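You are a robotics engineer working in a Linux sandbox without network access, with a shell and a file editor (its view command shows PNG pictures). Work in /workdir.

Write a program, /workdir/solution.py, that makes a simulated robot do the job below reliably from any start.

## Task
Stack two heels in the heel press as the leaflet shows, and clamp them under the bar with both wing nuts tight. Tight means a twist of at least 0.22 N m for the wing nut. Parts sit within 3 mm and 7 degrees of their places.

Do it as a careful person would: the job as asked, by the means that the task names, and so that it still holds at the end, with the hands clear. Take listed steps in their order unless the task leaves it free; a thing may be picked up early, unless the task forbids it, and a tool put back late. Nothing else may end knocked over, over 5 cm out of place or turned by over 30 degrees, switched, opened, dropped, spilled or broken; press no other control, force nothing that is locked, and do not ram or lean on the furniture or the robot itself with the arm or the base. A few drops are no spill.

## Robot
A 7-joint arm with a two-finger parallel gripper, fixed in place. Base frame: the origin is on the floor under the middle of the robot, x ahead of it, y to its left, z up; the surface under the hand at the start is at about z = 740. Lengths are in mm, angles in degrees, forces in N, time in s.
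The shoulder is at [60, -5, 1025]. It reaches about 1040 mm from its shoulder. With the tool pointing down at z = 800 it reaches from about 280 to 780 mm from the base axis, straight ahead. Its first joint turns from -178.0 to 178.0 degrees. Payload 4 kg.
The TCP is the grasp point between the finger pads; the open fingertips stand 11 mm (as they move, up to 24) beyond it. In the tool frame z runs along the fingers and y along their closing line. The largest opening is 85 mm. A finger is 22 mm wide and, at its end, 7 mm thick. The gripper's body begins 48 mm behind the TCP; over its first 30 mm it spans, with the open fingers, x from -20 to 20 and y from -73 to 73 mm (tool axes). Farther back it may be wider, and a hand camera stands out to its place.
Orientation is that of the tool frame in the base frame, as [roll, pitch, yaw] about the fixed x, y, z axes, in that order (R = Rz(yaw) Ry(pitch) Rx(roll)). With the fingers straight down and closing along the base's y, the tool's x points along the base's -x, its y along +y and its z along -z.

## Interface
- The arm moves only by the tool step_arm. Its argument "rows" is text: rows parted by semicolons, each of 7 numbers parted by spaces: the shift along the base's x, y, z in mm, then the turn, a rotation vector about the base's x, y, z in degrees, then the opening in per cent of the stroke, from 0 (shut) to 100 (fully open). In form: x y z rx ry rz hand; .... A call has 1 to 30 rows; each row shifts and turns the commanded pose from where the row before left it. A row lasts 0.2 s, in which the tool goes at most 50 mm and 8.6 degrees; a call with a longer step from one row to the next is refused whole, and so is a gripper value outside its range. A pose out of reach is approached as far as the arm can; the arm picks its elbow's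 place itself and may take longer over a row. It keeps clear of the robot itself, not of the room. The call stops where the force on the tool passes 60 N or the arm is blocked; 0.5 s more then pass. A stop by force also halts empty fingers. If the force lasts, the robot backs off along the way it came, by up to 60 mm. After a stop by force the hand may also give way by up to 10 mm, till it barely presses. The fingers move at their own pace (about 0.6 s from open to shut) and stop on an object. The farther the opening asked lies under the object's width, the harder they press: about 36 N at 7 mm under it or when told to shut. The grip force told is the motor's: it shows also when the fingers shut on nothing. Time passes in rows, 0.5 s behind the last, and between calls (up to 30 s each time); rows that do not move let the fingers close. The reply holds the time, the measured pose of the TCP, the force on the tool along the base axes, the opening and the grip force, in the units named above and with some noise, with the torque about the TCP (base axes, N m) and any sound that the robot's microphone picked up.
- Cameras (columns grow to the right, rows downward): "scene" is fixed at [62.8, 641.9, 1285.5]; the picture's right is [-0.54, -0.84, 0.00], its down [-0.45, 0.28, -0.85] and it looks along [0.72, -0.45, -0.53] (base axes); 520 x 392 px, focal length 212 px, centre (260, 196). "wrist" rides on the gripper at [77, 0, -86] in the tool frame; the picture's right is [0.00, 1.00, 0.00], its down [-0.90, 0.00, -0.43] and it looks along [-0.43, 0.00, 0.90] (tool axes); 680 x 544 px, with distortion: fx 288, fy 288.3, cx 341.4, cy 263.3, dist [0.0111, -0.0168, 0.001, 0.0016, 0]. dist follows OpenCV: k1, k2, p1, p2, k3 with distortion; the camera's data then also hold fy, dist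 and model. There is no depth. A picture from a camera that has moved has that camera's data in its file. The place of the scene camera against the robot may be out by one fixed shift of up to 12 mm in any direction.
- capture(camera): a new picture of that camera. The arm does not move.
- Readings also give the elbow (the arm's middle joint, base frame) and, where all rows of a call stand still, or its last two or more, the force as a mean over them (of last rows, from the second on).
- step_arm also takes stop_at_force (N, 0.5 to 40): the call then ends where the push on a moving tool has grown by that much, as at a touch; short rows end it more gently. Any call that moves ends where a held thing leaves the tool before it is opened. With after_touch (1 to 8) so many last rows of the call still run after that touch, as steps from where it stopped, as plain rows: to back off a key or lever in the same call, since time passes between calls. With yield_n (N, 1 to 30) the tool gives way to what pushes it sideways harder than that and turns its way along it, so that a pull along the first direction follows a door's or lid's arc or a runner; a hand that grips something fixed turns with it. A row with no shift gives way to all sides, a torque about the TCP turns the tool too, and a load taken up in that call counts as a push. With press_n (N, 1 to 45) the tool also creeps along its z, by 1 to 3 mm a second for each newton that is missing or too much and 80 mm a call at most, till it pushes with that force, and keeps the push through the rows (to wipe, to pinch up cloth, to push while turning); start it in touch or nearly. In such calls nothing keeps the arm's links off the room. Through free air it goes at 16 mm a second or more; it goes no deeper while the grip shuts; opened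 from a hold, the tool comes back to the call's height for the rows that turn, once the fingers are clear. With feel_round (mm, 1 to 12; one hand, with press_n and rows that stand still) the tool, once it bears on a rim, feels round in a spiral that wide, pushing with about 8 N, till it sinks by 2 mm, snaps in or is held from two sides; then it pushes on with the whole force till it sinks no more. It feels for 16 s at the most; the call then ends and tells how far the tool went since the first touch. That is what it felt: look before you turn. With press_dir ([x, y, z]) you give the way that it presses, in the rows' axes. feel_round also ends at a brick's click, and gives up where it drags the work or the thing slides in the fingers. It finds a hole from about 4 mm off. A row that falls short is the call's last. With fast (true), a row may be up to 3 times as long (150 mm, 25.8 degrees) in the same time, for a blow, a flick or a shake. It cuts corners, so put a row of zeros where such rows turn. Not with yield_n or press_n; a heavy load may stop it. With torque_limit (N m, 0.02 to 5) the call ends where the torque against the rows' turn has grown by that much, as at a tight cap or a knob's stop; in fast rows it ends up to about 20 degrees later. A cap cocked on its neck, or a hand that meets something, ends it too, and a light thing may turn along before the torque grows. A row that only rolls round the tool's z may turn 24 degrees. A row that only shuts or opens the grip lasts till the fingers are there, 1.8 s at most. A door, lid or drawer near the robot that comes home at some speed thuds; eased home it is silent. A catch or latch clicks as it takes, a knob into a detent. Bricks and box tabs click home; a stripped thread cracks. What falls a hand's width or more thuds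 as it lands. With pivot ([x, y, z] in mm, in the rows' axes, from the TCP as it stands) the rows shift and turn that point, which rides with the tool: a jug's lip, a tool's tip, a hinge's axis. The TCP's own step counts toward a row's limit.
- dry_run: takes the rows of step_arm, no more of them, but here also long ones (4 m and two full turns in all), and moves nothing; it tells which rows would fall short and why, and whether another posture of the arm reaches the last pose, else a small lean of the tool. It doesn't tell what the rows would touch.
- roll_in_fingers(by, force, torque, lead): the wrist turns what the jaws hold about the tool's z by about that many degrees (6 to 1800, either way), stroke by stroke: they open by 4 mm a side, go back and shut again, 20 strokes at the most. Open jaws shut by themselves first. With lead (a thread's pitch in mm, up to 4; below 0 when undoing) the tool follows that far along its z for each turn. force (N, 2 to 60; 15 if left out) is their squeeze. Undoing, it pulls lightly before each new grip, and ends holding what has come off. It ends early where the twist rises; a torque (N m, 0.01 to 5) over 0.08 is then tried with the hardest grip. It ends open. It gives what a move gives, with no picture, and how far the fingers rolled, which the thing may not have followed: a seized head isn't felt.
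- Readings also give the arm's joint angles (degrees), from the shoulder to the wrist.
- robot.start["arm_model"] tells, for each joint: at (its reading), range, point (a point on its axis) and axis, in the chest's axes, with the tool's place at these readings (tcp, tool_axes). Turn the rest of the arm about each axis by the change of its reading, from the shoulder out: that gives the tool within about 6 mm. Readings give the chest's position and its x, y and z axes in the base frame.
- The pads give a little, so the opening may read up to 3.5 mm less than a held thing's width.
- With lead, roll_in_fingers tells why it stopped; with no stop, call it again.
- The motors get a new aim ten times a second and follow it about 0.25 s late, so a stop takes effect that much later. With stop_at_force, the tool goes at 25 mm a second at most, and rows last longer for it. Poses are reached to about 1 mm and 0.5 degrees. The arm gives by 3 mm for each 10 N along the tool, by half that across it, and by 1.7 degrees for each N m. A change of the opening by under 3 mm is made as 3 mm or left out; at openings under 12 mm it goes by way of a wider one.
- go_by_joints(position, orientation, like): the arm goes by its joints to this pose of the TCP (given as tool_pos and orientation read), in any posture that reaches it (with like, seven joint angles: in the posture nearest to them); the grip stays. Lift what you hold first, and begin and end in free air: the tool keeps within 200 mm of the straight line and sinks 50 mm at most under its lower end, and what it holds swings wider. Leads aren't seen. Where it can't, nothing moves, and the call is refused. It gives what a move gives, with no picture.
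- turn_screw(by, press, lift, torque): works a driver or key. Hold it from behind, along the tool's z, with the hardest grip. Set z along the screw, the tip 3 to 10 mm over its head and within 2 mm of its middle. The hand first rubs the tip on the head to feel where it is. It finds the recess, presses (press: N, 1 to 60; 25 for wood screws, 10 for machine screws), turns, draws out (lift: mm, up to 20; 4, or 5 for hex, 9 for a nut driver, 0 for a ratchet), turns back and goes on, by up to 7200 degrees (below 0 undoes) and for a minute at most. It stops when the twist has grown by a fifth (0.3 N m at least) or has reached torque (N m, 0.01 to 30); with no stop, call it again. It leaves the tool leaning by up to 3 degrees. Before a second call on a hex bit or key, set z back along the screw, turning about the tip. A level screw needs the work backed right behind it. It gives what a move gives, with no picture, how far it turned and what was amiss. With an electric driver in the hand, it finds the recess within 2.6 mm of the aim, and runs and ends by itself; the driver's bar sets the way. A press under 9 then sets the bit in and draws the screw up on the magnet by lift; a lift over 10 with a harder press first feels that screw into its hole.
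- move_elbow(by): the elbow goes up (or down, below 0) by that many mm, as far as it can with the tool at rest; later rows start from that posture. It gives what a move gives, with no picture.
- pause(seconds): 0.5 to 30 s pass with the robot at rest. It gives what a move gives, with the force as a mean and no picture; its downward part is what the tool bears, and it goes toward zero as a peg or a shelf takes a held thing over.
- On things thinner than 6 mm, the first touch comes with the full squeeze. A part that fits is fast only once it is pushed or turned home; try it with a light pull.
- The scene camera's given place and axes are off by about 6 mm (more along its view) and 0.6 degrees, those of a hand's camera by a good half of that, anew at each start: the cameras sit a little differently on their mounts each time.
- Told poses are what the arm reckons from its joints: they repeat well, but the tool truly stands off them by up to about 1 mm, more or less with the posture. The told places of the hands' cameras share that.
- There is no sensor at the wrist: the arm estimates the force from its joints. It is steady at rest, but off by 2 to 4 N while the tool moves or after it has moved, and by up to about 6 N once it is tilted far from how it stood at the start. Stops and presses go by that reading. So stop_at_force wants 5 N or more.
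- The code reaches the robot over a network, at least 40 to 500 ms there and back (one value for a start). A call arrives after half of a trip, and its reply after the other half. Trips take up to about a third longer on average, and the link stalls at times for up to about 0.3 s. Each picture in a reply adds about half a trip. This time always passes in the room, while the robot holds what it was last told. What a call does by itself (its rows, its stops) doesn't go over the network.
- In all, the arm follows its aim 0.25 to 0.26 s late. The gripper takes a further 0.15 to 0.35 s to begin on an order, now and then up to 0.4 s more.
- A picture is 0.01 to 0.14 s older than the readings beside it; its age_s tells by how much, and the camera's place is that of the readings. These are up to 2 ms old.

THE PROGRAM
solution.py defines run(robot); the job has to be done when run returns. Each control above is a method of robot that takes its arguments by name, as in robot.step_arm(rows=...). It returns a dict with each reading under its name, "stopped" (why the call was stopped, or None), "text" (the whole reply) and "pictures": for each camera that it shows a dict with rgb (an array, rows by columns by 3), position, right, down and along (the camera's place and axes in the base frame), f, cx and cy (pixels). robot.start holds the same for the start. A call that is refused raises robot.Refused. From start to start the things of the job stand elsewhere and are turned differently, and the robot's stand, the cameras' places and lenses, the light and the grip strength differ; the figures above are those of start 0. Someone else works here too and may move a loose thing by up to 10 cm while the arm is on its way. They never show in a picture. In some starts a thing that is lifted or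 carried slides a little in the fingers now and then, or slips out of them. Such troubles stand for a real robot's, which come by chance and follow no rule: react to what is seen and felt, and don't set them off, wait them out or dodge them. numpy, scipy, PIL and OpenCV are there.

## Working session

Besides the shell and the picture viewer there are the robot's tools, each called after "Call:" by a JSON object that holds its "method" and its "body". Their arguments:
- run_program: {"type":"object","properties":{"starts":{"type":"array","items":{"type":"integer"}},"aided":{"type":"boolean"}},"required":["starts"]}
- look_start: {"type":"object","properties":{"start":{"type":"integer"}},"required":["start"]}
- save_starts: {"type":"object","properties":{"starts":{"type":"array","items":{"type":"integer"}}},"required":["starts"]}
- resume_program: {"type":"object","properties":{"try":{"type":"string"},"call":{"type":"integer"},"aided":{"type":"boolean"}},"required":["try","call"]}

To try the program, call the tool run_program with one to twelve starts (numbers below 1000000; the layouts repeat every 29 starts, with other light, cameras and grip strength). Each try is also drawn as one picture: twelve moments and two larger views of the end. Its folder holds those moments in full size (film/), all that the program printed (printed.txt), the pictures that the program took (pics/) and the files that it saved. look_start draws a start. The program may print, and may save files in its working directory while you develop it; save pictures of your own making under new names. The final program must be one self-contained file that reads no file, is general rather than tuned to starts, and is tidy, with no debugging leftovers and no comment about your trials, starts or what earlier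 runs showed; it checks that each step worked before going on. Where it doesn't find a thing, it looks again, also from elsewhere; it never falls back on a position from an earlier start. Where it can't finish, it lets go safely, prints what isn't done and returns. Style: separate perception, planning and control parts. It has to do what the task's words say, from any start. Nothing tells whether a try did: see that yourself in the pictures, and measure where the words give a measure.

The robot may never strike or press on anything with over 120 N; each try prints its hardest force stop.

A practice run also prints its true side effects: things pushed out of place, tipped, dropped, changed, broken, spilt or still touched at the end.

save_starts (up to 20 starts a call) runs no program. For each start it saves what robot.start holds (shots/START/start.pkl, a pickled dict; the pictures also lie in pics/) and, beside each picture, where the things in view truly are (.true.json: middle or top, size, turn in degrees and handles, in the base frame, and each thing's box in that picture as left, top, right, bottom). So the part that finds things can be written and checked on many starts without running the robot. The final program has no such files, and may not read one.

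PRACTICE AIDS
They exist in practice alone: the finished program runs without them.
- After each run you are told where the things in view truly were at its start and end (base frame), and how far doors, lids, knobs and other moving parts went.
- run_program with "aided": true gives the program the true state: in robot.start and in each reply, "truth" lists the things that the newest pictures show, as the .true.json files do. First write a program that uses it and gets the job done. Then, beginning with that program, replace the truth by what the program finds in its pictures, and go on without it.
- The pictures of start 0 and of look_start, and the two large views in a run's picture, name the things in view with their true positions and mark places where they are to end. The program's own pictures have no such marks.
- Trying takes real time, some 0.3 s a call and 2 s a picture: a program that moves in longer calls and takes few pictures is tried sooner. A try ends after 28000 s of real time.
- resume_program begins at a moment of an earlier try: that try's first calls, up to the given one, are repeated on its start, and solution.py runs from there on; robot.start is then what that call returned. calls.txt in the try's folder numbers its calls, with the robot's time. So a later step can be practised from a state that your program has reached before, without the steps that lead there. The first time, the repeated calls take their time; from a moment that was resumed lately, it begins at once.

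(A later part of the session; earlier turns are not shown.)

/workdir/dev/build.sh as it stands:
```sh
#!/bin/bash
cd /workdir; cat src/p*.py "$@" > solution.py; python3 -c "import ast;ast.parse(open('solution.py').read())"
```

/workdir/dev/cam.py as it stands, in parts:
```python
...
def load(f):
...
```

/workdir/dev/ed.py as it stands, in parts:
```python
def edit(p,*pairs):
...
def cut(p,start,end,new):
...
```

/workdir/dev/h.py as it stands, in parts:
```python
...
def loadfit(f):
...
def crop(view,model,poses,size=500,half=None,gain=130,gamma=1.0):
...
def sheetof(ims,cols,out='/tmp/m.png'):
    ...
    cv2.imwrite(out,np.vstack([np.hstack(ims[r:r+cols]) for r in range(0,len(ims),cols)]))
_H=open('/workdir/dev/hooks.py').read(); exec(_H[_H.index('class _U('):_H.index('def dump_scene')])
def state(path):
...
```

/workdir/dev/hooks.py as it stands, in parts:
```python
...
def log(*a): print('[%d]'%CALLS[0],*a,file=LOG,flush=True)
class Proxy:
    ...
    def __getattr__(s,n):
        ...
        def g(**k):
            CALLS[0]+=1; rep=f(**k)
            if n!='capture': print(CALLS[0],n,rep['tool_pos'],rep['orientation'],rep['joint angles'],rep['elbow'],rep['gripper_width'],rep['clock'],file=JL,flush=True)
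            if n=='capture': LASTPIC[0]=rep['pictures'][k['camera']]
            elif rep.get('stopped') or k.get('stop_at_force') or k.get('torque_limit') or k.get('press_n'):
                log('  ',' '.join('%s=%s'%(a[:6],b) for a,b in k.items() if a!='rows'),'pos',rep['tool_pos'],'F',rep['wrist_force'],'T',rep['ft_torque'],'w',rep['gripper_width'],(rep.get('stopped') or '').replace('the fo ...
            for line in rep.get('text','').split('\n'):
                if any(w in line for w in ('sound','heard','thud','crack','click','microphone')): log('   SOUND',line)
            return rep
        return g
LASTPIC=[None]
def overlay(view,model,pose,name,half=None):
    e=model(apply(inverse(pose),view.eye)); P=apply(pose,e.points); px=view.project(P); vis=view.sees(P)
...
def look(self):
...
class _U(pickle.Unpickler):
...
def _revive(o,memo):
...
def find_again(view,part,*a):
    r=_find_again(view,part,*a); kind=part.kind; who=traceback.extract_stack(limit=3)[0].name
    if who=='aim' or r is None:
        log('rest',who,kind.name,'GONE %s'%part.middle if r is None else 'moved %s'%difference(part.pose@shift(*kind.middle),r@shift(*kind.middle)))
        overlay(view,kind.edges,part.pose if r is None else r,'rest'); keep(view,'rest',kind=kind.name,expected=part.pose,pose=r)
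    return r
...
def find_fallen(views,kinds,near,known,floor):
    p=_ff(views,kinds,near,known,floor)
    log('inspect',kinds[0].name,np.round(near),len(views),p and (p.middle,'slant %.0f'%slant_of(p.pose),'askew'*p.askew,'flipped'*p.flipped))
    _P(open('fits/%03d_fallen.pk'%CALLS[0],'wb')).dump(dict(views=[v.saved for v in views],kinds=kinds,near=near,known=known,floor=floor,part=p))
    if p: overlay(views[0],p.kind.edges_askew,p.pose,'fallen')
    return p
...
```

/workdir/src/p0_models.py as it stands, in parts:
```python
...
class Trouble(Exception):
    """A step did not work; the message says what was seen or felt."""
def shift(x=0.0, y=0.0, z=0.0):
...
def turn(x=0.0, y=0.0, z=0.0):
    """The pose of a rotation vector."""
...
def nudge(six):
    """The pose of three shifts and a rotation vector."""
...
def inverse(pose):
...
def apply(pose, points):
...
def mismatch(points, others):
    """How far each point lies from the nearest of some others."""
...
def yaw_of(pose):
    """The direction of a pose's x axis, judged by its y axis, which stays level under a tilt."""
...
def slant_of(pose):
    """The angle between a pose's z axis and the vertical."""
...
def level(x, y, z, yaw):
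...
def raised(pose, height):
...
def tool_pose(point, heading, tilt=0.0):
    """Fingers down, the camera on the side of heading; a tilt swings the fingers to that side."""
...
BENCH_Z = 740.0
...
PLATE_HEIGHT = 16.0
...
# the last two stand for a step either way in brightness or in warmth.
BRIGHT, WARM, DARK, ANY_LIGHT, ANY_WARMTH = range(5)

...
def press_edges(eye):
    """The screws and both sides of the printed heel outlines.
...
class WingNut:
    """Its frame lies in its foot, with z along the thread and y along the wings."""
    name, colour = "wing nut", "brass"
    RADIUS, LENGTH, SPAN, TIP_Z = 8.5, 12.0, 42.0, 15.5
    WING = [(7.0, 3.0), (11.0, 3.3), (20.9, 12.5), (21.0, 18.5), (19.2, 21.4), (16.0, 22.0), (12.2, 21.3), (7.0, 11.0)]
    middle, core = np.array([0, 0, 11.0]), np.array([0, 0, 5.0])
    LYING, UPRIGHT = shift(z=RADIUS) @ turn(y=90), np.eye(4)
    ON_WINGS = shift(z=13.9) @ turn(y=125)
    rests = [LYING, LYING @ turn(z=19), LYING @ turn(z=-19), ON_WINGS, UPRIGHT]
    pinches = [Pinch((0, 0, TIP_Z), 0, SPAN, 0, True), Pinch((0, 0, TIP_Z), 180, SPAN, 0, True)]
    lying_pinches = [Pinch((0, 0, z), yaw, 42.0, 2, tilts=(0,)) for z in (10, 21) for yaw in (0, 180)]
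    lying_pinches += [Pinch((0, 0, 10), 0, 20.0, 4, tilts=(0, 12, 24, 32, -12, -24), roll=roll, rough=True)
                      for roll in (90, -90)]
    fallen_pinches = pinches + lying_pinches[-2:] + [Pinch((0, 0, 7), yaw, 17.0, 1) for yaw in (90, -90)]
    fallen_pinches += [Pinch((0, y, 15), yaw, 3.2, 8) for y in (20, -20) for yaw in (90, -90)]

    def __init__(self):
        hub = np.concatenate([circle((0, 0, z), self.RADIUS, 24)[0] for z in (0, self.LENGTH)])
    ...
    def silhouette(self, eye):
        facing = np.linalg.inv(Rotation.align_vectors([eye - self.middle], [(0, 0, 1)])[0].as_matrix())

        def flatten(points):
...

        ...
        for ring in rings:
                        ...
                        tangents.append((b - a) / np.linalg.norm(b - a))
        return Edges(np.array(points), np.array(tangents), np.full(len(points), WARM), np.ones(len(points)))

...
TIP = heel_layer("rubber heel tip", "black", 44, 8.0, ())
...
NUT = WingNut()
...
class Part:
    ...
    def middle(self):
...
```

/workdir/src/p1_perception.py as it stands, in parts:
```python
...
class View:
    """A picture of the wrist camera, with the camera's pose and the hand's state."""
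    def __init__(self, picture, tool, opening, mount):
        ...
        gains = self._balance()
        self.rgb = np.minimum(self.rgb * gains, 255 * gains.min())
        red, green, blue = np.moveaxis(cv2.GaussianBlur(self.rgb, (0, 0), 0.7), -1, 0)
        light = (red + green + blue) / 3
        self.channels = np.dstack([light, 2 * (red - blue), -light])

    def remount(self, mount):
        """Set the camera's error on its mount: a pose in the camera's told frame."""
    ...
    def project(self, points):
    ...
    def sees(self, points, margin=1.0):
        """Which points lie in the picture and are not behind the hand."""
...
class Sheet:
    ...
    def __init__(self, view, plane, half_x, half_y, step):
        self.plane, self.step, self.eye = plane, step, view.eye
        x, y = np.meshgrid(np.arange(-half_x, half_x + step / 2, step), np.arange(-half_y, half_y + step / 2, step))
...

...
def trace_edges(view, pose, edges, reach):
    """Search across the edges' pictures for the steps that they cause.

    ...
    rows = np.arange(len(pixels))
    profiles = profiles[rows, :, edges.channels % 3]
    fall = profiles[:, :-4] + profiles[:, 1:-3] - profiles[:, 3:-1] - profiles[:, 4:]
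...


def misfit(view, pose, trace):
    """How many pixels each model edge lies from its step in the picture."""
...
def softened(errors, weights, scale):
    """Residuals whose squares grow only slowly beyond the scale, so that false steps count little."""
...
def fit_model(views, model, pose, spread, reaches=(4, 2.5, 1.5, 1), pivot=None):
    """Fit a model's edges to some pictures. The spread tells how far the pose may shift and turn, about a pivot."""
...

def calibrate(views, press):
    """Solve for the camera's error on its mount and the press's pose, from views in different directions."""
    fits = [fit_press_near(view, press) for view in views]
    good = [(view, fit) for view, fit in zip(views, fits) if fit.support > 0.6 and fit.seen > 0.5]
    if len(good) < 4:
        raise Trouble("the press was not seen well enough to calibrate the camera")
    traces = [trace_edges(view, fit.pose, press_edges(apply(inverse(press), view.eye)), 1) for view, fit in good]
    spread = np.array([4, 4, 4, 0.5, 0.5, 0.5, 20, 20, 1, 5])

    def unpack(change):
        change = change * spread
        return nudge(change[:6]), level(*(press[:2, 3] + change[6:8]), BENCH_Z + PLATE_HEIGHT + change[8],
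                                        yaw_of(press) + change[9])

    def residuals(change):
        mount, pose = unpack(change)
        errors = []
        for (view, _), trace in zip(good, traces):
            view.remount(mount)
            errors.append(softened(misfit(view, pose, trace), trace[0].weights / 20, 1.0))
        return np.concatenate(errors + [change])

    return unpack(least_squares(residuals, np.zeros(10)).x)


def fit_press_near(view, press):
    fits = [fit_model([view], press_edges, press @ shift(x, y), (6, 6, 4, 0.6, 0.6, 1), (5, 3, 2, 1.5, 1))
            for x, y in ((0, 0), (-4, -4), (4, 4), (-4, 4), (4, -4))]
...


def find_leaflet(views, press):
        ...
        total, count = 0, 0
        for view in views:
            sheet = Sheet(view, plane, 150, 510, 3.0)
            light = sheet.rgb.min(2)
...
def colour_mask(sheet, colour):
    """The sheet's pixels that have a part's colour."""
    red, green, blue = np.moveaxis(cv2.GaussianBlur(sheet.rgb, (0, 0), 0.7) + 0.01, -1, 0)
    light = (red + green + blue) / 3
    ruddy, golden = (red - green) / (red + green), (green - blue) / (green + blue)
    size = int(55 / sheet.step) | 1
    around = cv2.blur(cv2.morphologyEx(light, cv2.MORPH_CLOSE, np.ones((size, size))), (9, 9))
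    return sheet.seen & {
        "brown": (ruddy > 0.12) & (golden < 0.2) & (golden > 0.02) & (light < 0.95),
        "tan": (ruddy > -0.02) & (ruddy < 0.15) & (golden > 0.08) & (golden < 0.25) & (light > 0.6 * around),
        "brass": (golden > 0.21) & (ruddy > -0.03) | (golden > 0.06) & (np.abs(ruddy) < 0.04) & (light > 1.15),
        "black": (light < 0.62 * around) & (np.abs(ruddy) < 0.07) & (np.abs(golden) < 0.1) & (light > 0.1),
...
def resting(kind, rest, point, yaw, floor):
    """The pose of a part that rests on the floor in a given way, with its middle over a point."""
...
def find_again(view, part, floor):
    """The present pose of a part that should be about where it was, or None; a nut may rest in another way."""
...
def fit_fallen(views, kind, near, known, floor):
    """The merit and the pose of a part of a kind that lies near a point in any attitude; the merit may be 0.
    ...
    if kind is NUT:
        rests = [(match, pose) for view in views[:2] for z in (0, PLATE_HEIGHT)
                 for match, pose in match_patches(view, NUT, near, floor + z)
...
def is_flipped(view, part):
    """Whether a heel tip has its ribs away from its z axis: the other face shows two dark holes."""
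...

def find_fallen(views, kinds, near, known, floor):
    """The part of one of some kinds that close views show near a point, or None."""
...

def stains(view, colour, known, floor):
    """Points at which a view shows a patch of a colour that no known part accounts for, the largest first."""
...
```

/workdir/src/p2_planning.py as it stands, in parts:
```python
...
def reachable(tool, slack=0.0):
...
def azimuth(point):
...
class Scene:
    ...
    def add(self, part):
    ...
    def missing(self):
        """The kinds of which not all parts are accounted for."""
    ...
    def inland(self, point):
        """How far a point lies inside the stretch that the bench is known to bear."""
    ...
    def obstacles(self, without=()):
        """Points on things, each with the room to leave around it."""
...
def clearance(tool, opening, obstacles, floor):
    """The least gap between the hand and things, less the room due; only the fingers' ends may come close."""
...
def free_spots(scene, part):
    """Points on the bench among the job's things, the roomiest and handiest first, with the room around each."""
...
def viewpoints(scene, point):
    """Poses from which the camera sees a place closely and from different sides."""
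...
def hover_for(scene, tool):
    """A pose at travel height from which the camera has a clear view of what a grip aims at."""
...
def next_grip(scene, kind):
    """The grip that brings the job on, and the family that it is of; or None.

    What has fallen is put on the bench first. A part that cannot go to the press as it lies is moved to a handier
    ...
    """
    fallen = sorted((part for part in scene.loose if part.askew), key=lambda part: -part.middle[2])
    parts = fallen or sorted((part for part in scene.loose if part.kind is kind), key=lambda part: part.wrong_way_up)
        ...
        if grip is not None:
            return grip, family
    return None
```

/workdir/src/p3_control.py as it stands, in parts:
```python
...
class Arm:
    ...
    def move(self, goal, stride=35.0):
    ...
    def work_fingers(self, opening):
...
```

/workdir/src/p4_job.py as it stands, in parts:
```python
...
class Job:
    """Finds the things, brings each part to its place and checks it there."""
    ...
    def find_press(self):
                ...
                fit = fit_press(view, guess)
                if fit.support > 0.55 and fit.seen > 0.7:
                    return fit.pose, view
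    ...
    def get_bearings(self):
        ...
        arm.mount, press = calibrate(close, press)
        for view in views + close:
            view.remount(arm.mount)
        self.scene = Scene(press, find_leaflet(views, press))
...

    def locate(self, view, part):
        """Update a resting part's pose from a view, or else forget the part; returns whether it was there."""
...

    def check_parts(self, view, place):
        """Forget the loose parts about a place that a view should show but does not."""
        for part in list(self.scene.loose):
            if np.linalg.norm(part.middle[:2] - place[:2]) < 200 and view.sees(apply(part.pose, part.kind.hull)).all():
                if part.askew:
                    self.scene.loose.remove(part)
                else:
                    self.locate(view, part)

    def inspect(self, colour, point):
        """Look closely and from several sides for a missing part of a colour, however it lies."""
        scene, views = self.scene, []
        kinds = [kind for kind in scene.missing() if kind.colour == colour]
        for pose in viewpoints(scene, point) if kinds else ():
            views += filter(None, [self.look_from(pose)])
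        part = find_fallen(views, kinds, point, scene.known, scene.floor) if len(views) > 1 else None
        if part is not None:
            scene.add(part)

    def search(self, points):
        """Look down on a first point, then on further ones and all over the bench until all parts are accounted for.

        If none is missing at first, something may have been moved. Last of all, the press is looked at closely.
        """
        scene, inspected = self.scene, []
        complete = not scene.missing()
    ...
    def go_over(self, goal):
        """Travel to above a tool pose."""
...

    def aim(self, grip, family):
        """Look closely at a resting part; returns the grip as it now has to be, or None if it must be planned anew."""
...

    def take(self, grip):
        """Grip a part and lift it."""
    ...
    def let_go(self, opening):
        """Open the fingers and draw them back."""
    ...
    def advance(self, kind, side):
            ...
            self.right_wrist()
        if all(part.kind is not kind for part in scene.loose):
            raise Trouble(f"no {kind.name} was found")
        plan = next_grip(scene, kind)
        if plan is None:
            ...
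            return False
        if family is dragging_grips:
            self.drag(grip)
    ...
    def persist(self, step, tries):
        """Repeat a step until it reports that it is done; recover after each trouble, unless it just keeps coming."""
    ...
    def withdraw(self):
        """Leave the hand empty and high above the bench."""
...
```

```bash
cd /workdir; cat > /tmp/e.py <<'E'
exec(open('dev/ed.py').read())
cut('src/p1_perception.py','def calibrate(views, press):','def fit_press_near','''def calibrate(views, press):
    """Solve for the camera's error on its mount and the press's pose, from views in different directions."""
    spread, change = np.array([4, 4, 4, 0.5, 0.5, 0.5, 20, 20, 1, 5]), np.zeros(10)

    def adopt(change):
        mount, (x, y, z, yaw) = nudge((change * spread)[:6]), (change * spread)[6:]
        for view in views:
            view.remount(mount)
        return mount, level(press[0, 3] + x, press[1, 3] + y, BENCH_Z + PLATE_HEIGHT + z, yaw_of(press) + yaw)

    def residuals(change):
        pose = adopt(change)[1]
        errors = [softened(misfit(view, pose, trace), trace[0].weights / 20, 1.0) for view, trace in traces]
        return np.concatenate(errors + [change])

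    for least in (3, 4):
        pose = adopt(change)[1]
        fits = [fit_press_near(view, pose) for view in views]
        traces = [(view, trace_edges(view, fit.pose, press_edges(apply(inverse(pose), view.eye)), 1))
                  for view, fit in zip(views, fits) if fit.support > 0.65 and fit.seen > 0.5]
        if len(traces) < least:
            raise Trouble("the press was not seen well enough to calibrate the camera")
        change = least_squares(residuals, change).x
    return adopt(change)


''')
edit('src/p4_job.py',("fit.support > 0.55 and fit.seen > 0.7","fit.support > 0.6 and fit.seen > 0.7"),("        for view in views + close:\n            view.remount","        for view in views:\n            view.remount"))
E
python3 /tmp/e.py; timeout 500 python3 dev/t_press.py | awk '{print}' | cut -c1-150 | sed -n '13,18p'; ls runs/036_start3[569]/fits/*fallen* ; dev/lg.sh 036_start35 380 470 | cut -c1-170 | head -50
```

```text
_start34 0 [3.9 2.4 4.  0.1] 1.00/0.73 [1.0, 1.0, 1.0, 0.61, 1.0, 0.46] [ 0.01 -0.03 -0.01  0.  ] 0.06
_start34 1.1 [3.8 2.4 4.1 0.1] 0.99/0.69 [1.0, 1.0, 1.0, 0.58, 0.99, 0.42] [ 0.01 -0.02 -0.04  0.01] 0.06
_start42 0 [ 5.2 -0.2  0.8 -0.2] 0.99/0.73 [1.0, 0.99, 1.0, 1.0, 1.0, 1.0] [-0.   -0.    0.01 -0.  ] 0.02
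_start42 1.1 [ 5.1 -0.2  0.9 -0.2] 0.97/0.71 [1.0, 1.0, 1.0, 1.0, 1.0, 0.99] [-0.   -0.   -0.03 -0.01] 0.04
_start35 0 [1.8 0.2 1.1 0.1] 0.87/0.58 [0.91, 0.89, 0.85, 1.0, 1.0, 0.94] [ 0.  0. -0. -0.] 0.01
_start35 1.1 [1.9 0.5 1.7 0. ] 0.72/0.47 [0.99, 0.91, 0.92, 1.0, 0.99, 0.91] [-0.    0.01  0.02  0.01] 0.04
runs/036_start35/fits/031_fallen.pk
runs/036_start35/fits/041_fallen.pk
runs/036_start35/fits/049_fallen.pk
runs/036_start35/fits/315_fallen.pk
runs/036_start35/fits/321_fallen.pk
runs/036_start35/fits/401_fallen.pk
runs/036_start35/fits/409_fallen.pk
runs/036_start35/fits/419_fallen.pk
runs/036_start35/fits/432_fallen.pk
runs/036_start35/fits/440_fallen.pk
runs/036_start35/fits/450_fallen.pk
runs/036_start35/fits/467_fallen.pk
runs/036_start35/fits/475_fallen.pk
runs/036_start35/fits/481_fallen.pk
runs/036_start36/fits/031_fallen.pk
runs/036_start36/fits/165_fallen.pk
runs/036_start39/fits/210_fallen.pk
runs/036_start39/fits/430_fallen.pk
runs/036_start39/fits/517_fallen.pk
[380] held wing nut sup 0.87 seen 0.88 moved [-0.05 -0.13 0.01 -0.02 -0. 0.36] w 41.6
[382] held wing nut sup 0.88 seen 0.88 moved [-0.01 -0.09 0.01 0.06 -0.23 0.21] w 41.6
[384] stop_a=6 pos [679.7, 108.1, 846.0] F [-0.9, 1.0, 0.6] w 41.6 stopped in row 16: touch
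[386] torque=0.45 pos [679.0, 106.3, 845.1] F [-5.8, -1.4, 5.3] w 41.6 
[390] === advance wing nut 1 clock 858.9 real 760
[393] rest aim wing nut GONE [749.05 47.81 747.51]
[393] TROUBLE in advance the wing nut is not where it was seen
[393] RECOVER 54.4 56.0 False
[395] search [[754. 48. 876.]] missing ['wing nut']
[401] inspect wing nut [758. 553. 759.] 2 None
[409] inspect wing nut [1006. -410. 759.] 4 None
[419] inspect wing nut [741. 42. 759.] 4 None
[421] parts wing[749, 48]
[421] === advance wing nut 1 clock 929.5 real 823
[424] rest aim wing nut GONE [749.07 48.11 747.55]
[424] TROUBLE in advance the wing nut is not where it was seen
[424] RECOVER 56.3 56.0 False
[426] search [[754. 48. 876.]] missing ['wing nut']
[432] inspect wing nut [757. 553. 759.] 2 None
[440] inspect wing nut [1008. -409. 759.] 4 None
[450] inspect wing nut [439. -443. 759.] 4 None
[452] parts wing[749, 48]
[452] === advance wing nut 1 clock 1008.5 real 885
[455] rest aim wing nut GONE [748.98 48.01 747.53]
[455] TROUBLE in advance the wing nut is not where it was seen
[455] RECOVER 56.3 56.0 False
[457] search [[725. 47. 876.]] missing ['wing nut']
[467] inspect wing nut [1020. -409. 759.] 4 None
```

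```bash
cd /workdir; cat >> dev/h.py <<'E'
def fallen(f):
    d=_revive(_U(open(f,'rb')).load(),{}); d['V']=[View(*v) for v in d['views']]; return d
def raw(saved,point,half=45,size=300):
    v=View(*saved); c=v.project(point); k=size/2/half; M=np.array([[k,0,size/2-k*c[0]],[0,k,size/2-k*c[1]]])
    return cv2.warpAffine(np.asarray(saved[0]['rgb'])[...,::-1].copy(),M,(size,size),flags=cv2.INTER_CUBIC)
E
cat > /tmp/a.py <<'E'
exec(open('dev/h.py').read())
ims=[]
for f in ('runs/036_start35/fits/419_fallen.pk','runs/036_start39/fits/430_fallen.pk','runs/036_start39/fits/517_fallen.pk'):
    d=fallen(f); print(d['near'],d['part'] and (d['part'].middle,slant_of(d['part'].pose),d['part'].askew))
    ims+=[raw(s,np.r_[d['near'][:2],750]) for s in d['views']]
for r in ('35','36'):
  fs=sorted(f for f in glob.glob(f'runs/036_start{r}/fits/*_rest.pkl') if loadfit(f)['kind']=='wing nut')
  print([f[-12:-9] for f in fs])
  for f in fs[-4:]:
    d=loadfit(f); ims.append(raw(d['view'],d['expected'][:3,3]))
sheetof(ims,4)
E
python3 /tmp/a.py
```

```text
[741.34  42.28 759.13] None
[523.33 162.54 760.08] None
[513.71 162.5  760.08] None
['309', '362', '374', '393', '424', '455', '486']
['301', '317', '329', '348', '364', '366', '382', '384', '396', '398', '410', '412', '414', '426', '428', '440', '442']
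```

View /tmp/m.png

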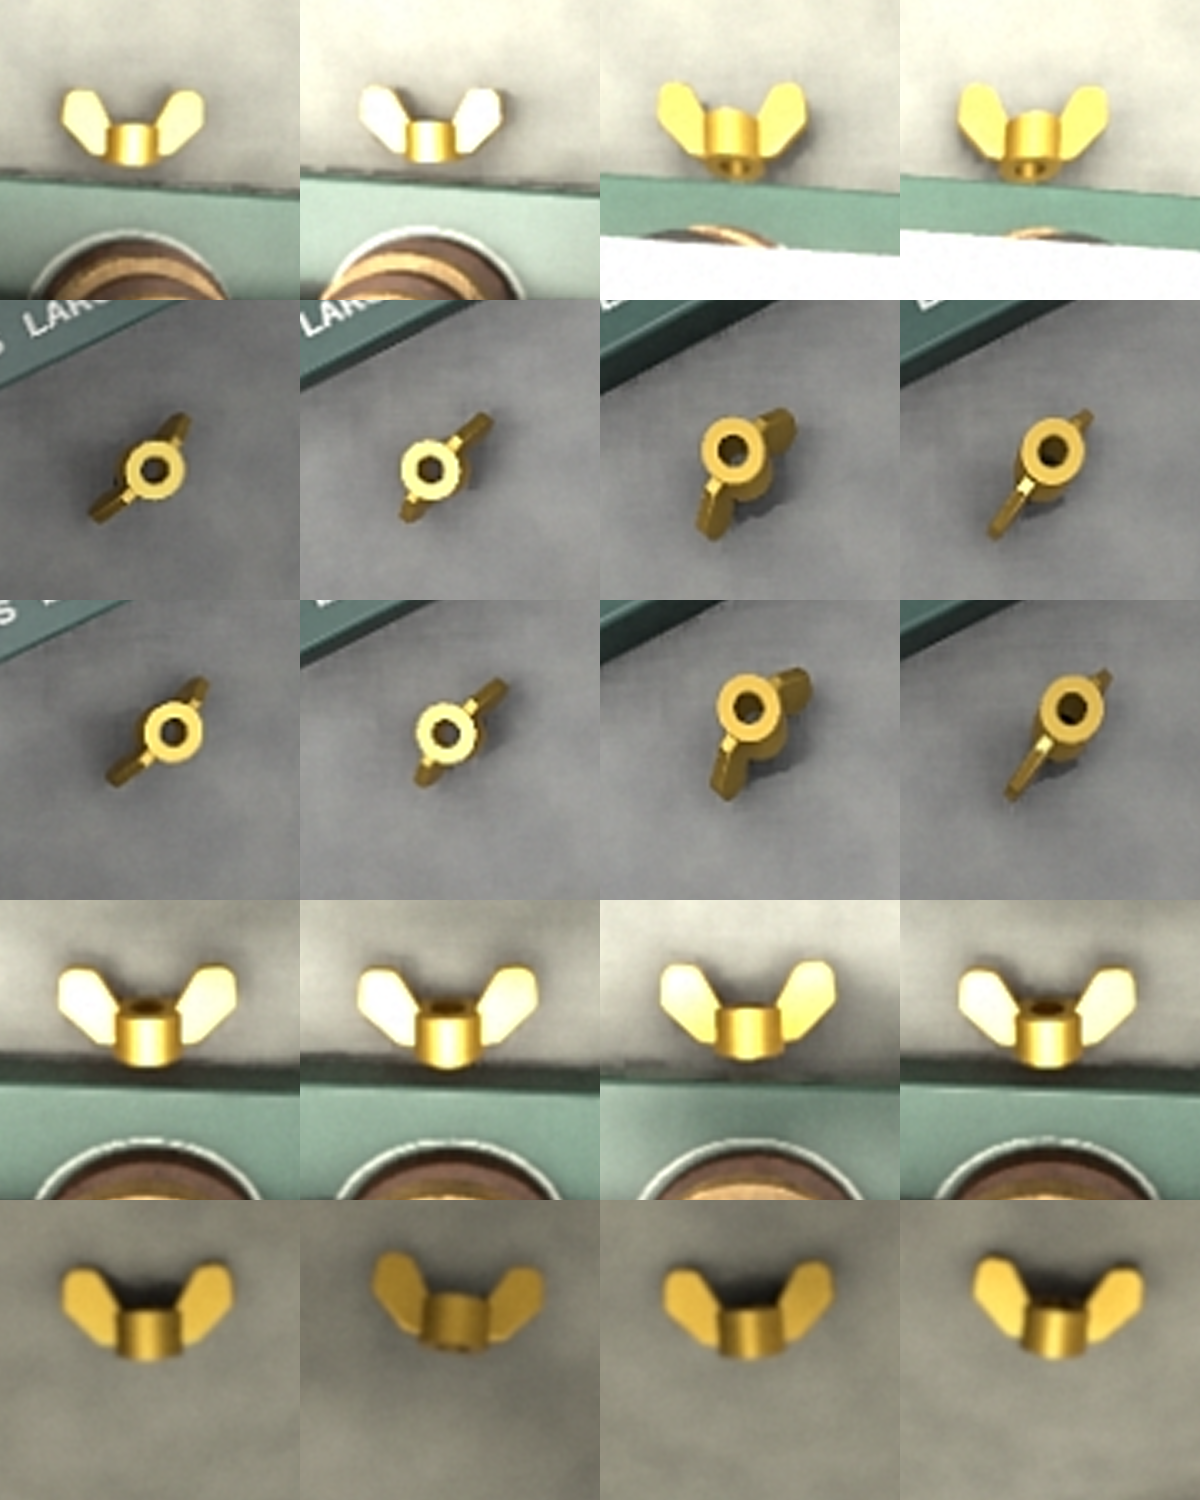

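```bash
cd /workdir; cat dev/t_nut.py dev/t_fall.py dev/t_false.py; cat > /tmp/a.py <<'E'
exec(open('dev/h.py').read())
d=loadfit('runs/036_start35/fits/393_rest.pkl'); v=d['v']; c=v.project(apply(d['expected'],(0,15,14))).round().astype(int)
print(np.asarray(d['view'][0]['rgb'])[c[1],c[0]-16:c[0]+17:2].T); print(v.rgb[c[1],c[0]-16:c[0]+17:2].T, v.rgb.max())
n=0
for f in sorted(glob.glob('runs/0[23]*/fits/*_fallen.pk')):
    try: d=fallen(f)
    except Exception as e: continue
    if d['kinds'][0] is NUT: print(f[5:-10].replace('/fits',''),len(d['V']),d['part'] and ('%.0f'%slant_of(d['part'].pose),d['part'].askew),end='; ')
E
python3 /tmp/a.py
```

```text
__name__='x'
exec(open('/workdir/dev/t_plan.py').read())
rng=np.random.default_rng(int(sys.argv[1])); from collections import Counter; C=Counter()
for i in SV:
  for rep in range(int(sys.argv[2])):
    sc=scene_of(i); nuts=[p for p in sc.loose if p.kind is NUT]
    sc.placed=[Part(k,sc.place_of(k,s)) for k,s in STEPS if k is not NUT]; sc.loose=nuts
    p=nuts[rep%2]; m=p.middle.copy()
    while True:
        q=m+np.r_[rng.uniform(-60,60,2),0]*(rep>3); ri=rng.choice(4,p=[.4,.2,.2,.2]) if rep>3 else 0
        pose=resting(NUT,NUT.rests[ri],q,rng.uniform(0,360),sc.floor) if rep>1 else p.pose
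        o=sc.obstacles([p])
        if rep<2 or (rep<4 and rng.random()<.01) or cKDTree(o[:,:2]).query(apply(pose,NUT.hull)[:,:2])[0].min()>8 and sc.in_sight(q+(0,0,300),q,True): break
    p.pose=pose; txt=''
    for step in range(4):
        g=best_grip(sc,onward_grips(sc,p))
        if g and not p.lying: txt+='OK'; break
        if not g:
            g=best_grip(sc,shifting_grips(sc,p))
            if not g: txt+='BLOCKED r%d at %s reach %d'%(ri,apply(inverse(sc.press),p.middle)[:2].round(),np.linalg.norm(p.middle[:2]-SHOULDER[:2])); break
            txt+='m%d/%d/%d '%(g.tilt,g.pinch.yaw%180,g.pinch.point[2])
        else: txt+='s%d:%d '%(g.tilt,slant_of(g.rest))
        r=plan_set_down(sc,p,g.held,g.pinch.width,g.rest)
        if r is None: txt+='NOSPOT'; break
        p.pose=r[0]
        if slant_of(p.pose)<40: p.pose=resting(NUT,np.eye(4),p.middle,yaw_of(p.pose),sc.floor)
    C[('orig' if rep<2 else 'turned' if rep<4 else 'moved',txt)]+=1
for k,v in sorted(C.items()): print(k,v)
exec(open('/workdir/dev/h.py').read())
ims=[]; fs=sorted(glob.glob(sys.argv[1]+'_*/drop_*.pkl'))
for f in fs:
    d=drop(f); t=d['true']; sc=d['scene']; k=d['kind']
    if not t: continue
    near=np.array(t['centre'])+np.r_[np.random.default_rng(1).uniform(-1,1,2)*(60 if k is BAR else 15),0]
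    if k is BAR: near=d['pt']
    t0=time.time(); m,pose=fit_fallen(d['V'][1:],k,near,sc.loose+sc.placed,sc.floor)
    if pose is None: print(f[14:],'NONE'); continue
    fit=fit_model(d['V'][1:],k.edges_askew,pose,(1,1,1,1,1,1),(1,))
    print(f[14:-4],'err',(apply(pose,k.middle)-t['centre']).round(1),'tilt %d/%d'%(slant_of(pose),t['tilt']),'merit %.2f sup %.2f seen %.2f'%(m,fit.support,fit.seen),'%.0fs'%(time.time()-t0))
exec(open('/workdir/dev/h.py').read())
fs=sorted(glob.glob('runs/027_*/drop_*.pkl'))[int(sys.argv[1])::2]
_ff=fit_model
for f in fs:
    d=drop(f); sc=d['scene']; T=[t for tr in d['truth'] if tr for t in (tr['things'] if isinstance(tr,dict) else tr)]
    out=[]
    for k in (LIFTS[2],LIFTS[3],TIP,NUT,BAR):
        if k.colour==d['kind'].colour: continue
        m,pose=fit_fallen(d['V'][1:],k,d['pt'],sc.known,sc.floor)
        if pose is not None:
            c=apply(pose,k.middle); t=min(T,key=lambda t:np.linalg.norm(t["centre"]-c),default=dict(name="?",centre=c*0))
            out.append('%s m%.2f sl%d @%s near %s %.0f'%(k.colour,m,slant_of(pose),apply(inverse(sc.press),c).round(),t['name'],np.linalg.norm(t['centre']-c)))
    print(f[14:-4],' | '.join(out),flush=True)
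[[200 199 193 189 255 255 255 255 255 255 255 255 113  85  93  93 113]
 [198 196 188 178 253 255 255 255 255 255 255 255  93  69  79  81 103]
 [179 176 168 150 216 250 255 255 254 253 246 202  49  50  63  62  81]]
[[0.85 0.85 0.82 0.81 1.09 1.09 1.09 1.09 1.09 1.09 1.09 1.09 0.48 0.36 0.4  0.4  0.48]
 [0.85 0.84 0.81 0.76 1.09 1.09 1.09 1.09 1.09 1.09 1.09 1.09 0.4  0.3  0.34 0.35 0.44]
 [0.84 0.83 0.79 0.7  1.01 1.09 1.09 1.09 1.09 1.09 1.09 0.95 0.23 0.23 0.3  0.29 0.38]] 1.0897436
028_start13/316 4 None; 028_start13/326 4 None; 028_start13/338 4 None; 028_start13/348 4 None; 028_start13/360 4 None; 028_start13/372 4 None; 028_start13/380 4 None; 028_start13/390 3 None; 028_start13/408 3 None; 028_start13/420 4 None; 028_start13/430 4 None; 028_start13/442 4 None; 028_start13/454 4 None; 028_start13/462 4 None; 028_start13/478 3 None; 028_start13/490 4 None; 028_start13/498 4 None; 028_start13/508 4 None; 028_start13/516 4 None; 028_start13/528 4 None; 028_start13/540 4 None; 028_start13/548 4 None; 028_start13/560 4 None; 028_start15/385 4 ('2', True); 028_start16/266 4 ('123', False); 029_start17/382 4 None; 029_start17/392 4 None; 030_start32/233 4 None; 030_start32/239 3 None; 030_start32/253 4 None; 030_start33/406 4 ('93', True); 030_start33/424 4 ('93', True); 030_start33/442 4 ('93', True); 030_start33/461 4 ('92', True); 030_start33/479 4 ('92', True); 030_start33/497 4 ('93', True); 030_start33/515 4 ('92', True); 034_start33/421 4 ('89', False); 035_start32/282 4 None; 036_start35/315 3 None; 036_start35/321 3 None; 036_start35/401 2 None; 036_start35/409 4 None; 036_start35/419 4 None; 036_start35/432 2 None; 036_start35/440 4 None; 036_start35/450 4 None; 036_start35/467 4 None; 036_start35/475 3 None; 036_start35/481 3 None; 036_start39/430 4 None; 036_start39/517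 4 None; 
```

```bash
cd /workdir; mkdir -p /tmp/src_c6 && cp src/*.py /tmp/src_c6/; cat > /tmp/e.py <<'E'
exec(open('dev/ed.py').read())
edit('src/p0_models.py',
("BRIGHT, WARM, DARK, ANY_LIGHT, ANY_WARMTH = range(5)","BRIGHT, WARM, DARK, GOLDEN, ANY_LIGHT, ANY_WARMTH = range(6)"),
("""    LYING, UPRIGHT = shift(z=RADIUS) @ turn(y=90), np.eye(4)
    ON_WINGS = shift(z=13.9) @ turn(y=125)
    rests = [LYING, LYING @ turn(z=19), LYING @ turn(z=-19), ON_WINGS, UPRIGHT]
""","""    LYING, UPRIGHT = shift(z=RADIUS) @ turn(y=90), np.eye(4)
    ON_WINGS, INVERTED = shift(z=13.9) @ turn(y=125), shift(z=22) @ turn(y=180)
    rests = [LYING, LYING @ turn(z=19), LYING @ turn(z=-19), ON_WINGS, UPRIGHT, INVERTED]
"""),
("np.full(len(points), WARM), np.ones(len(points)))","np.full(len(points), GOLDEN), np.ones(len(points)))"))
edit('src/p1_perception.py',
("""        self.rgb = np.minimum(self.rgb * gains, 255 * gains.min())
""","""        self.white = 255 * gains.min()
        self.rgb = np.minimum(self.rgb * gains, self.white)
"""),
("""        light = (red + green + blue) / 3
        self.channels = np.dstack([light, 2 * (red - blue), -light])
""","""        light, warmth = (red + green + blue) / 3, 2 * (red - blue)
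        self.channels = np.dstack([light, warmth, -light, warmth + light / 2])
"""),
("self.plane, self.step, self.eye = plane, step, view.eye","self.plane, self.step, self.eye, self.white = plane, step, view.eye, view.white"),
("edges.channels % 3]","edges.channels % 4]"),
('''    """The sheet's pixels that have a part's colour."""
''','''    """The sheet's pixels that have a part's colour. Glare turns brass pale, or white next to what stays golden."""
    def window(size):
        return np.ones((int(size / sheet.step) | 1,) * 2)

'''),
("""    size = int(55 / sheet.step) | 1
    around = cv2.blur(cv2.morphologyEx(light, cv2.MORPH_CLOSE, np.ones((size, size))), (9, 9))
""","""    around = cv2.blur(cv2.morphologyEx(light, cv2.MORPH_CLOSE, window(55)), (9, 9))
    brass = (golden > 0.21) & (ruddy > -0.03)
    glare = (np.minimum(red, green) > 0.96 * sheet.white) & (cv2.dilate(np.uint8(brass), window(36)) > 0)
    glare &= cv2.morphologyEx(red, cv2.MORPH_TOPHAT, window(20)) > 0.06
"""),
("""        "brass": (golden > 0.21) & (ruddy > -0.03) | (golden""","""        "brass": brass | glare | (golden"""),
("for view in views[:2] for z in","for view in views for z in"),
)
cut('src/p1_perception.py','def find_fallen(','def stains(','''def settled_nut(pose, floor):
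    """A nut in a measured pose; if it stands or lies on the bench in a plain way, it is set right down on it."""
    gap, slant = apply(pose, NUT.hull)[:, 2].min() - floor, slant_of(pose)
    if abs(gap) < 3 and slant < 12:
        return Part(NUT, resting(NUT, NUT.UPRIGHT, apply(pose, NUT.middle), yaw_of(pose), floor))
    if abs(gap) < 3 and 78 < slant < 135 and abs(pose[2, 1]) < 0.42:
        return Part(NUT, raised(pose, -gap))
    return Part(NUT, pose, askew=True)


def find_fallen(views, kinds, near, known, floor):
    """The part of one of some kinds that close views show near a point, or None."""
    fits = [(*fit_fallen(views, kind, near, known, floor), kind) for kind in kinds]
    _, pose, kind = max(fits, key=lambda item: item[0])
    if pose is None:
        return None
    if kind is NUT:
        return settled_nut(pose, floor)
    part = Part(kind, pose if pose[2, 2] > 0 else pose @ kind.flip, askew=True)
    points = apply(part.pose, kind.hull)
    view = max(views, key=lambda each: each.sees(points).mean() + abs(apply(inverse(part.pose), each.eye)[2]) / 1000)
    rest = find_again(view, Part(kind, resting(kind, np.eye(4), part.middle, yaw_of(part.pose), floor)), floor)
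    if rest is not None and mismatch(points, apply(rest, kind.hull)).max() < 3.5:
        part = Part(kind, rest)
    part.flipped = kind is TIP and is_flipped(view, part)
    return part


''')
cut('src/p4_job.py','    def locate(self, view, part):','    def search(self, points):','''    def check_parts(self, view, place):
        """Update the loose parts about a place that a view should show, and forget those that it does not."""
        scene = self.scene
        for part in list(scene.loose):
            if np.linalg.norm(part.middle[:2] - place[:2]) < 200 and view.sees(apply(part.pose, part.kind.hull)).all():
                pose = None if part.askew else find_again(view, part, scene.floor)
                if pose is None:
                    scene.loose.remove(part)
                else:
                    part.pose = pose

    def look_around(self, point):
        """Close views of a place from several sides."""
        return list(filter(None, map(self.look_from, viewpoints(self.scene, point))))

    def inspect(self, colour, point):
        """Look closely for a missing part of a colour, however it lies."""
        scene = self.scene
        kinds = [kind for kind in scene.missing() if kind.colour == colour]
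        views = self.look_around(point) if kinds else []
        part = find_fallen(views, kinds, point, scene.known, scene.floor) if len(views) > 1 else None
        if part is not None:
            scene.add(part)

''')
cut('src/p4_job.py','    def aim(self, grip, family):','    def take(self, grip):','''    def measure(self, grip):
        """Look closely at a resting part from above a grip, and also from other sides if that is not enough.

        One view is never enough for a nut, whose ways of resting look alike from above.
        """
        arm, scene, part = self.arm, self.scene, grip.part
        arm.work_fingers(grip.opening)
        self.go_over(hover_for(scene, grip.tool))
        view = arm.look()
        pose = None if part.kind is NUT else find_again(view, part, scene.floor)
        if pose is not None:
            part.pose = pose
            part.flipped = part.kind is TIP and is_flipped(view, part)
            return
        others = [other for other in scene.known if other is not part]
        found = find_fallen([view] + self.look_around(part.middle), [part.kind], part.middle, others, scene.floor)
        if found is None:
            scene.loose.remove(part)
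            raise Trouble(f"the {part.kind.name} is not where it was seen")
        vars(part).update(vars(found))

''')
cut('src/p4_job.py','        if all(part.kind is not kind for part in scene.loose):','        if family is dragging_grips:','''        grip, family = next_grip(scene, kind)
        scene.failures.append(grip.manner)
        if not grip.part.askew:
            part = grip.part
            self.measure(grip)
            scene.failures.pop()
            grip, family = next_grip(scene, kind)
            if grip.part is not part:
                return False
            scene.failures.append(grip.manner)
''')
edit('src/p2_planning.py',
('''    """The grip that brings the job on, and the family that it is of; or None.
''','''    """The grip that brings the job on, and the family that it is of.
'''),
("""    fallen = sorted((part for part in scene.loose if part.askew)""","""    if all(part.kind is not kind for part in scene.loose):
        raise Trouble(f"no {kind.name} was found")
    fallen = sorted((part for part in scene.loose if part.askew)"""),
("""            return grip, family
    return None""","""            return grip, family
    raise Trouble(f"the fingers have no room at the {kind.name}")"""))
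edit('dev/hooks.py',("if who=='aim' or r is None:","if who=='measure' or r is None:"),
("            if n=='capture': LASTPIC[0]=rep['pictures'][k['camera']]\n","            if n=='capture': LASTPIC[0]=rep['pictures'][k['camera']]; TRUTH[0]=rep.get('truth')\n"),
("LASTPIC=[None]\n","LASTPIC=[None]; TRUTH=[None]\n"),
("floor=floor,part=p))","floor=floor,part=p,truth=TRUTH[0]))"))
E
python3 /tmp/e.py; cat > dev/t_nutfit.py <<'E'
exec(open('/workdir/dev/h.py').read())
ims=[]
for f in sys.argv[1:]:
    d=fallen(f); t=time.time(); V=d['V']; m,pose=fit_fallen(V,NUT,d['near'],d['known'],d['floor'])
    if pose is None: print(f[5:],'NONE'); continue
    p=settled_nut(pose,d['floor']); s=[fit_model([v],NUT.edges,pose,(.01,)*6,(1,)).support for v in V]
    print(f[5:],'m %.2f'%m,np.round(s,2),p.middle,'slant %.0f roll %.0f gap %.1f'%(slant_of(pose),np.degrees(np.arcsin(pose[2,1])),apply(pose,NUT.hull)[:,2].min()-d['floor']),p.askew,'%.0fs'%(time.time()-t))
    ims+=([crop(v,NUT.edges,[pose],250,gain=170 if V[0].white<1.4 else 110) for v in V]+[np.zeros((250,250,3),np.uint8)]*5)[:5]
sheetof(ims,5)
E
python3 dev/t_nutfit.py runs/036_start35/fits/419_fallen.pk runs/036_start39/fits/{430,517}_fallen.pk runs/030_start33/fits/406_fallen.pk runs/028_start15/fits/385_fallen.pk runs/028_start16/fits/266_fallen.pk
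```

```text
036_start35/fits/419_fallen.pk m 1.32 [0.67 0.57 0.92 0.87] [748.22  47.82 747.73] slant 89 roll -1 gap -0.7 False 6s
036_start39/fits/430_fallen.pk m 1.53 [0.7  0.86 0.96 0.91] [517.42 162.96 751.09] slant 179 roll 0 gap -0.1 True 6s
036_start39/fits/517_fallen.pk m 1.53 [0.73 0.8  0.92 0.91] [519.61 161.91 751.37] slant 179 roll 0 gap 0.2 True 8s
030_start33/fits/406_fallen.pk m 1.60 [0.8  0.96 0.88 0.73] [594.38 163.76 751.75] slant 93 roll 30 gap -0.4 True 9s
028_start15/fits/385_fallen.pk m 1.38 [0.69 0.76 0.74 0.64] [629.42  57.48 827.09] slant 2 roll 2 gap 76.2 True 8s
028_start16/fits/266_fallen.pk m 1.51 [0.92 0.73 0.86 0.72] [725.87  78.02 748.08] slant 121 roll -1 gap -0.1 False 8s
```

View /tmp/m.png

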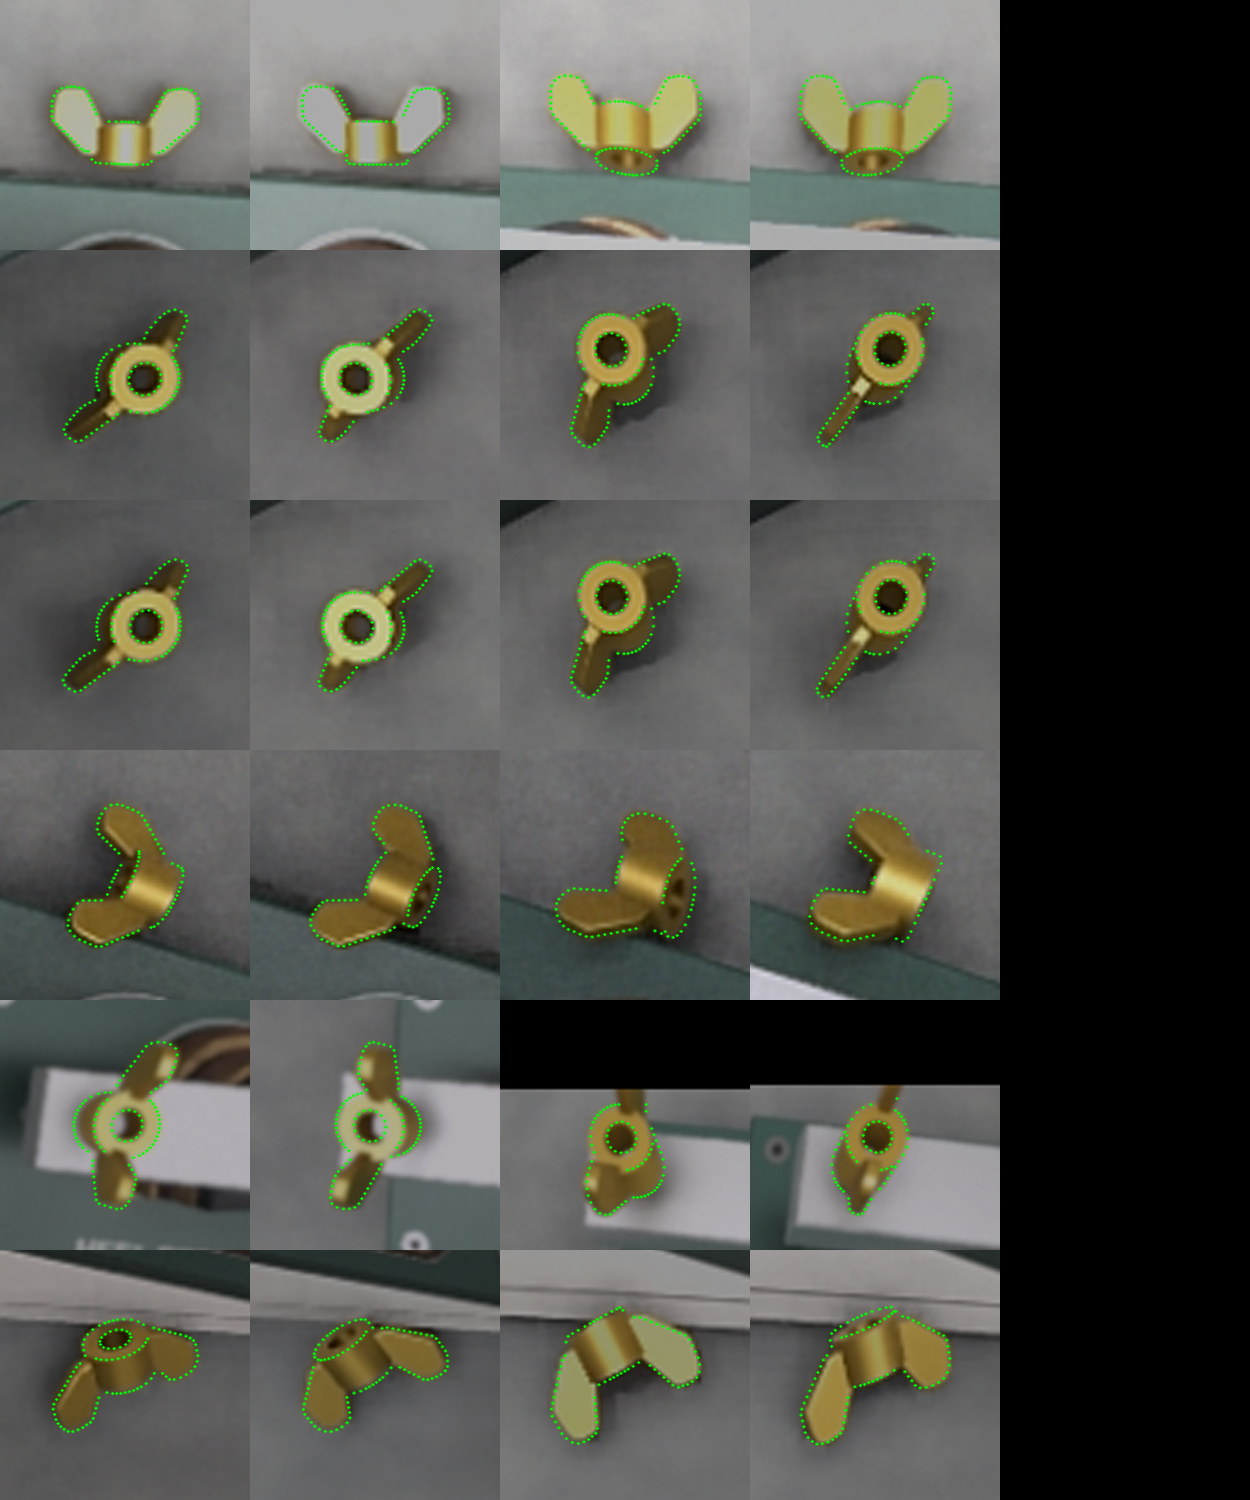

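```bash
cd /workdir; cat > dev/exp_nuts.py <<'E'

# nut-only practice: stand up, take, drop, find again
RNG=np.random.default_rng(5)
def _drop(self,place):
    sc,arm=self.scene,self.arm
    spots=[s for s in free_spots(sc,self.load.part)[:120] if sc.inland(s)>45] or free_spots(sc,self.load.part)[:3]
    s=spots[RNG.integers(len(spots))]
    t=tool_pose(np.r_[s[:2],sc.floor+RNG.uniform(75,120)],azimuth(s)+RNG.uniform(-60,60),RNG.choice([0,35,50,-35]))
    if not reachable(t) or clearance(t,60,sc.obstacles(),sc.floor)<5: t=tool_pose(np.r_[s[:2],sc.floor+120],azimuth(s))
    self.go_over(t); arm.move(t); log('DEV DROP'); self.let_go(60); self.search([s])
Job.start_nut=_drop
def run(robot):
    job=Job(Proxy(robot))
    try:
        job.persist(job.get_bearings,3)
        for i in range(6): job.persist(functools.partial(job.advance,NUT,0),14)
        job.withdraw(); print('all cycles done')
    except Exception: log(traceback.format_exc()); print(traceback.format_exc()[-300:])
E
dev/build.sh dev/hooks.py dev/exp_nuts.py
```

```text
(no output)
```

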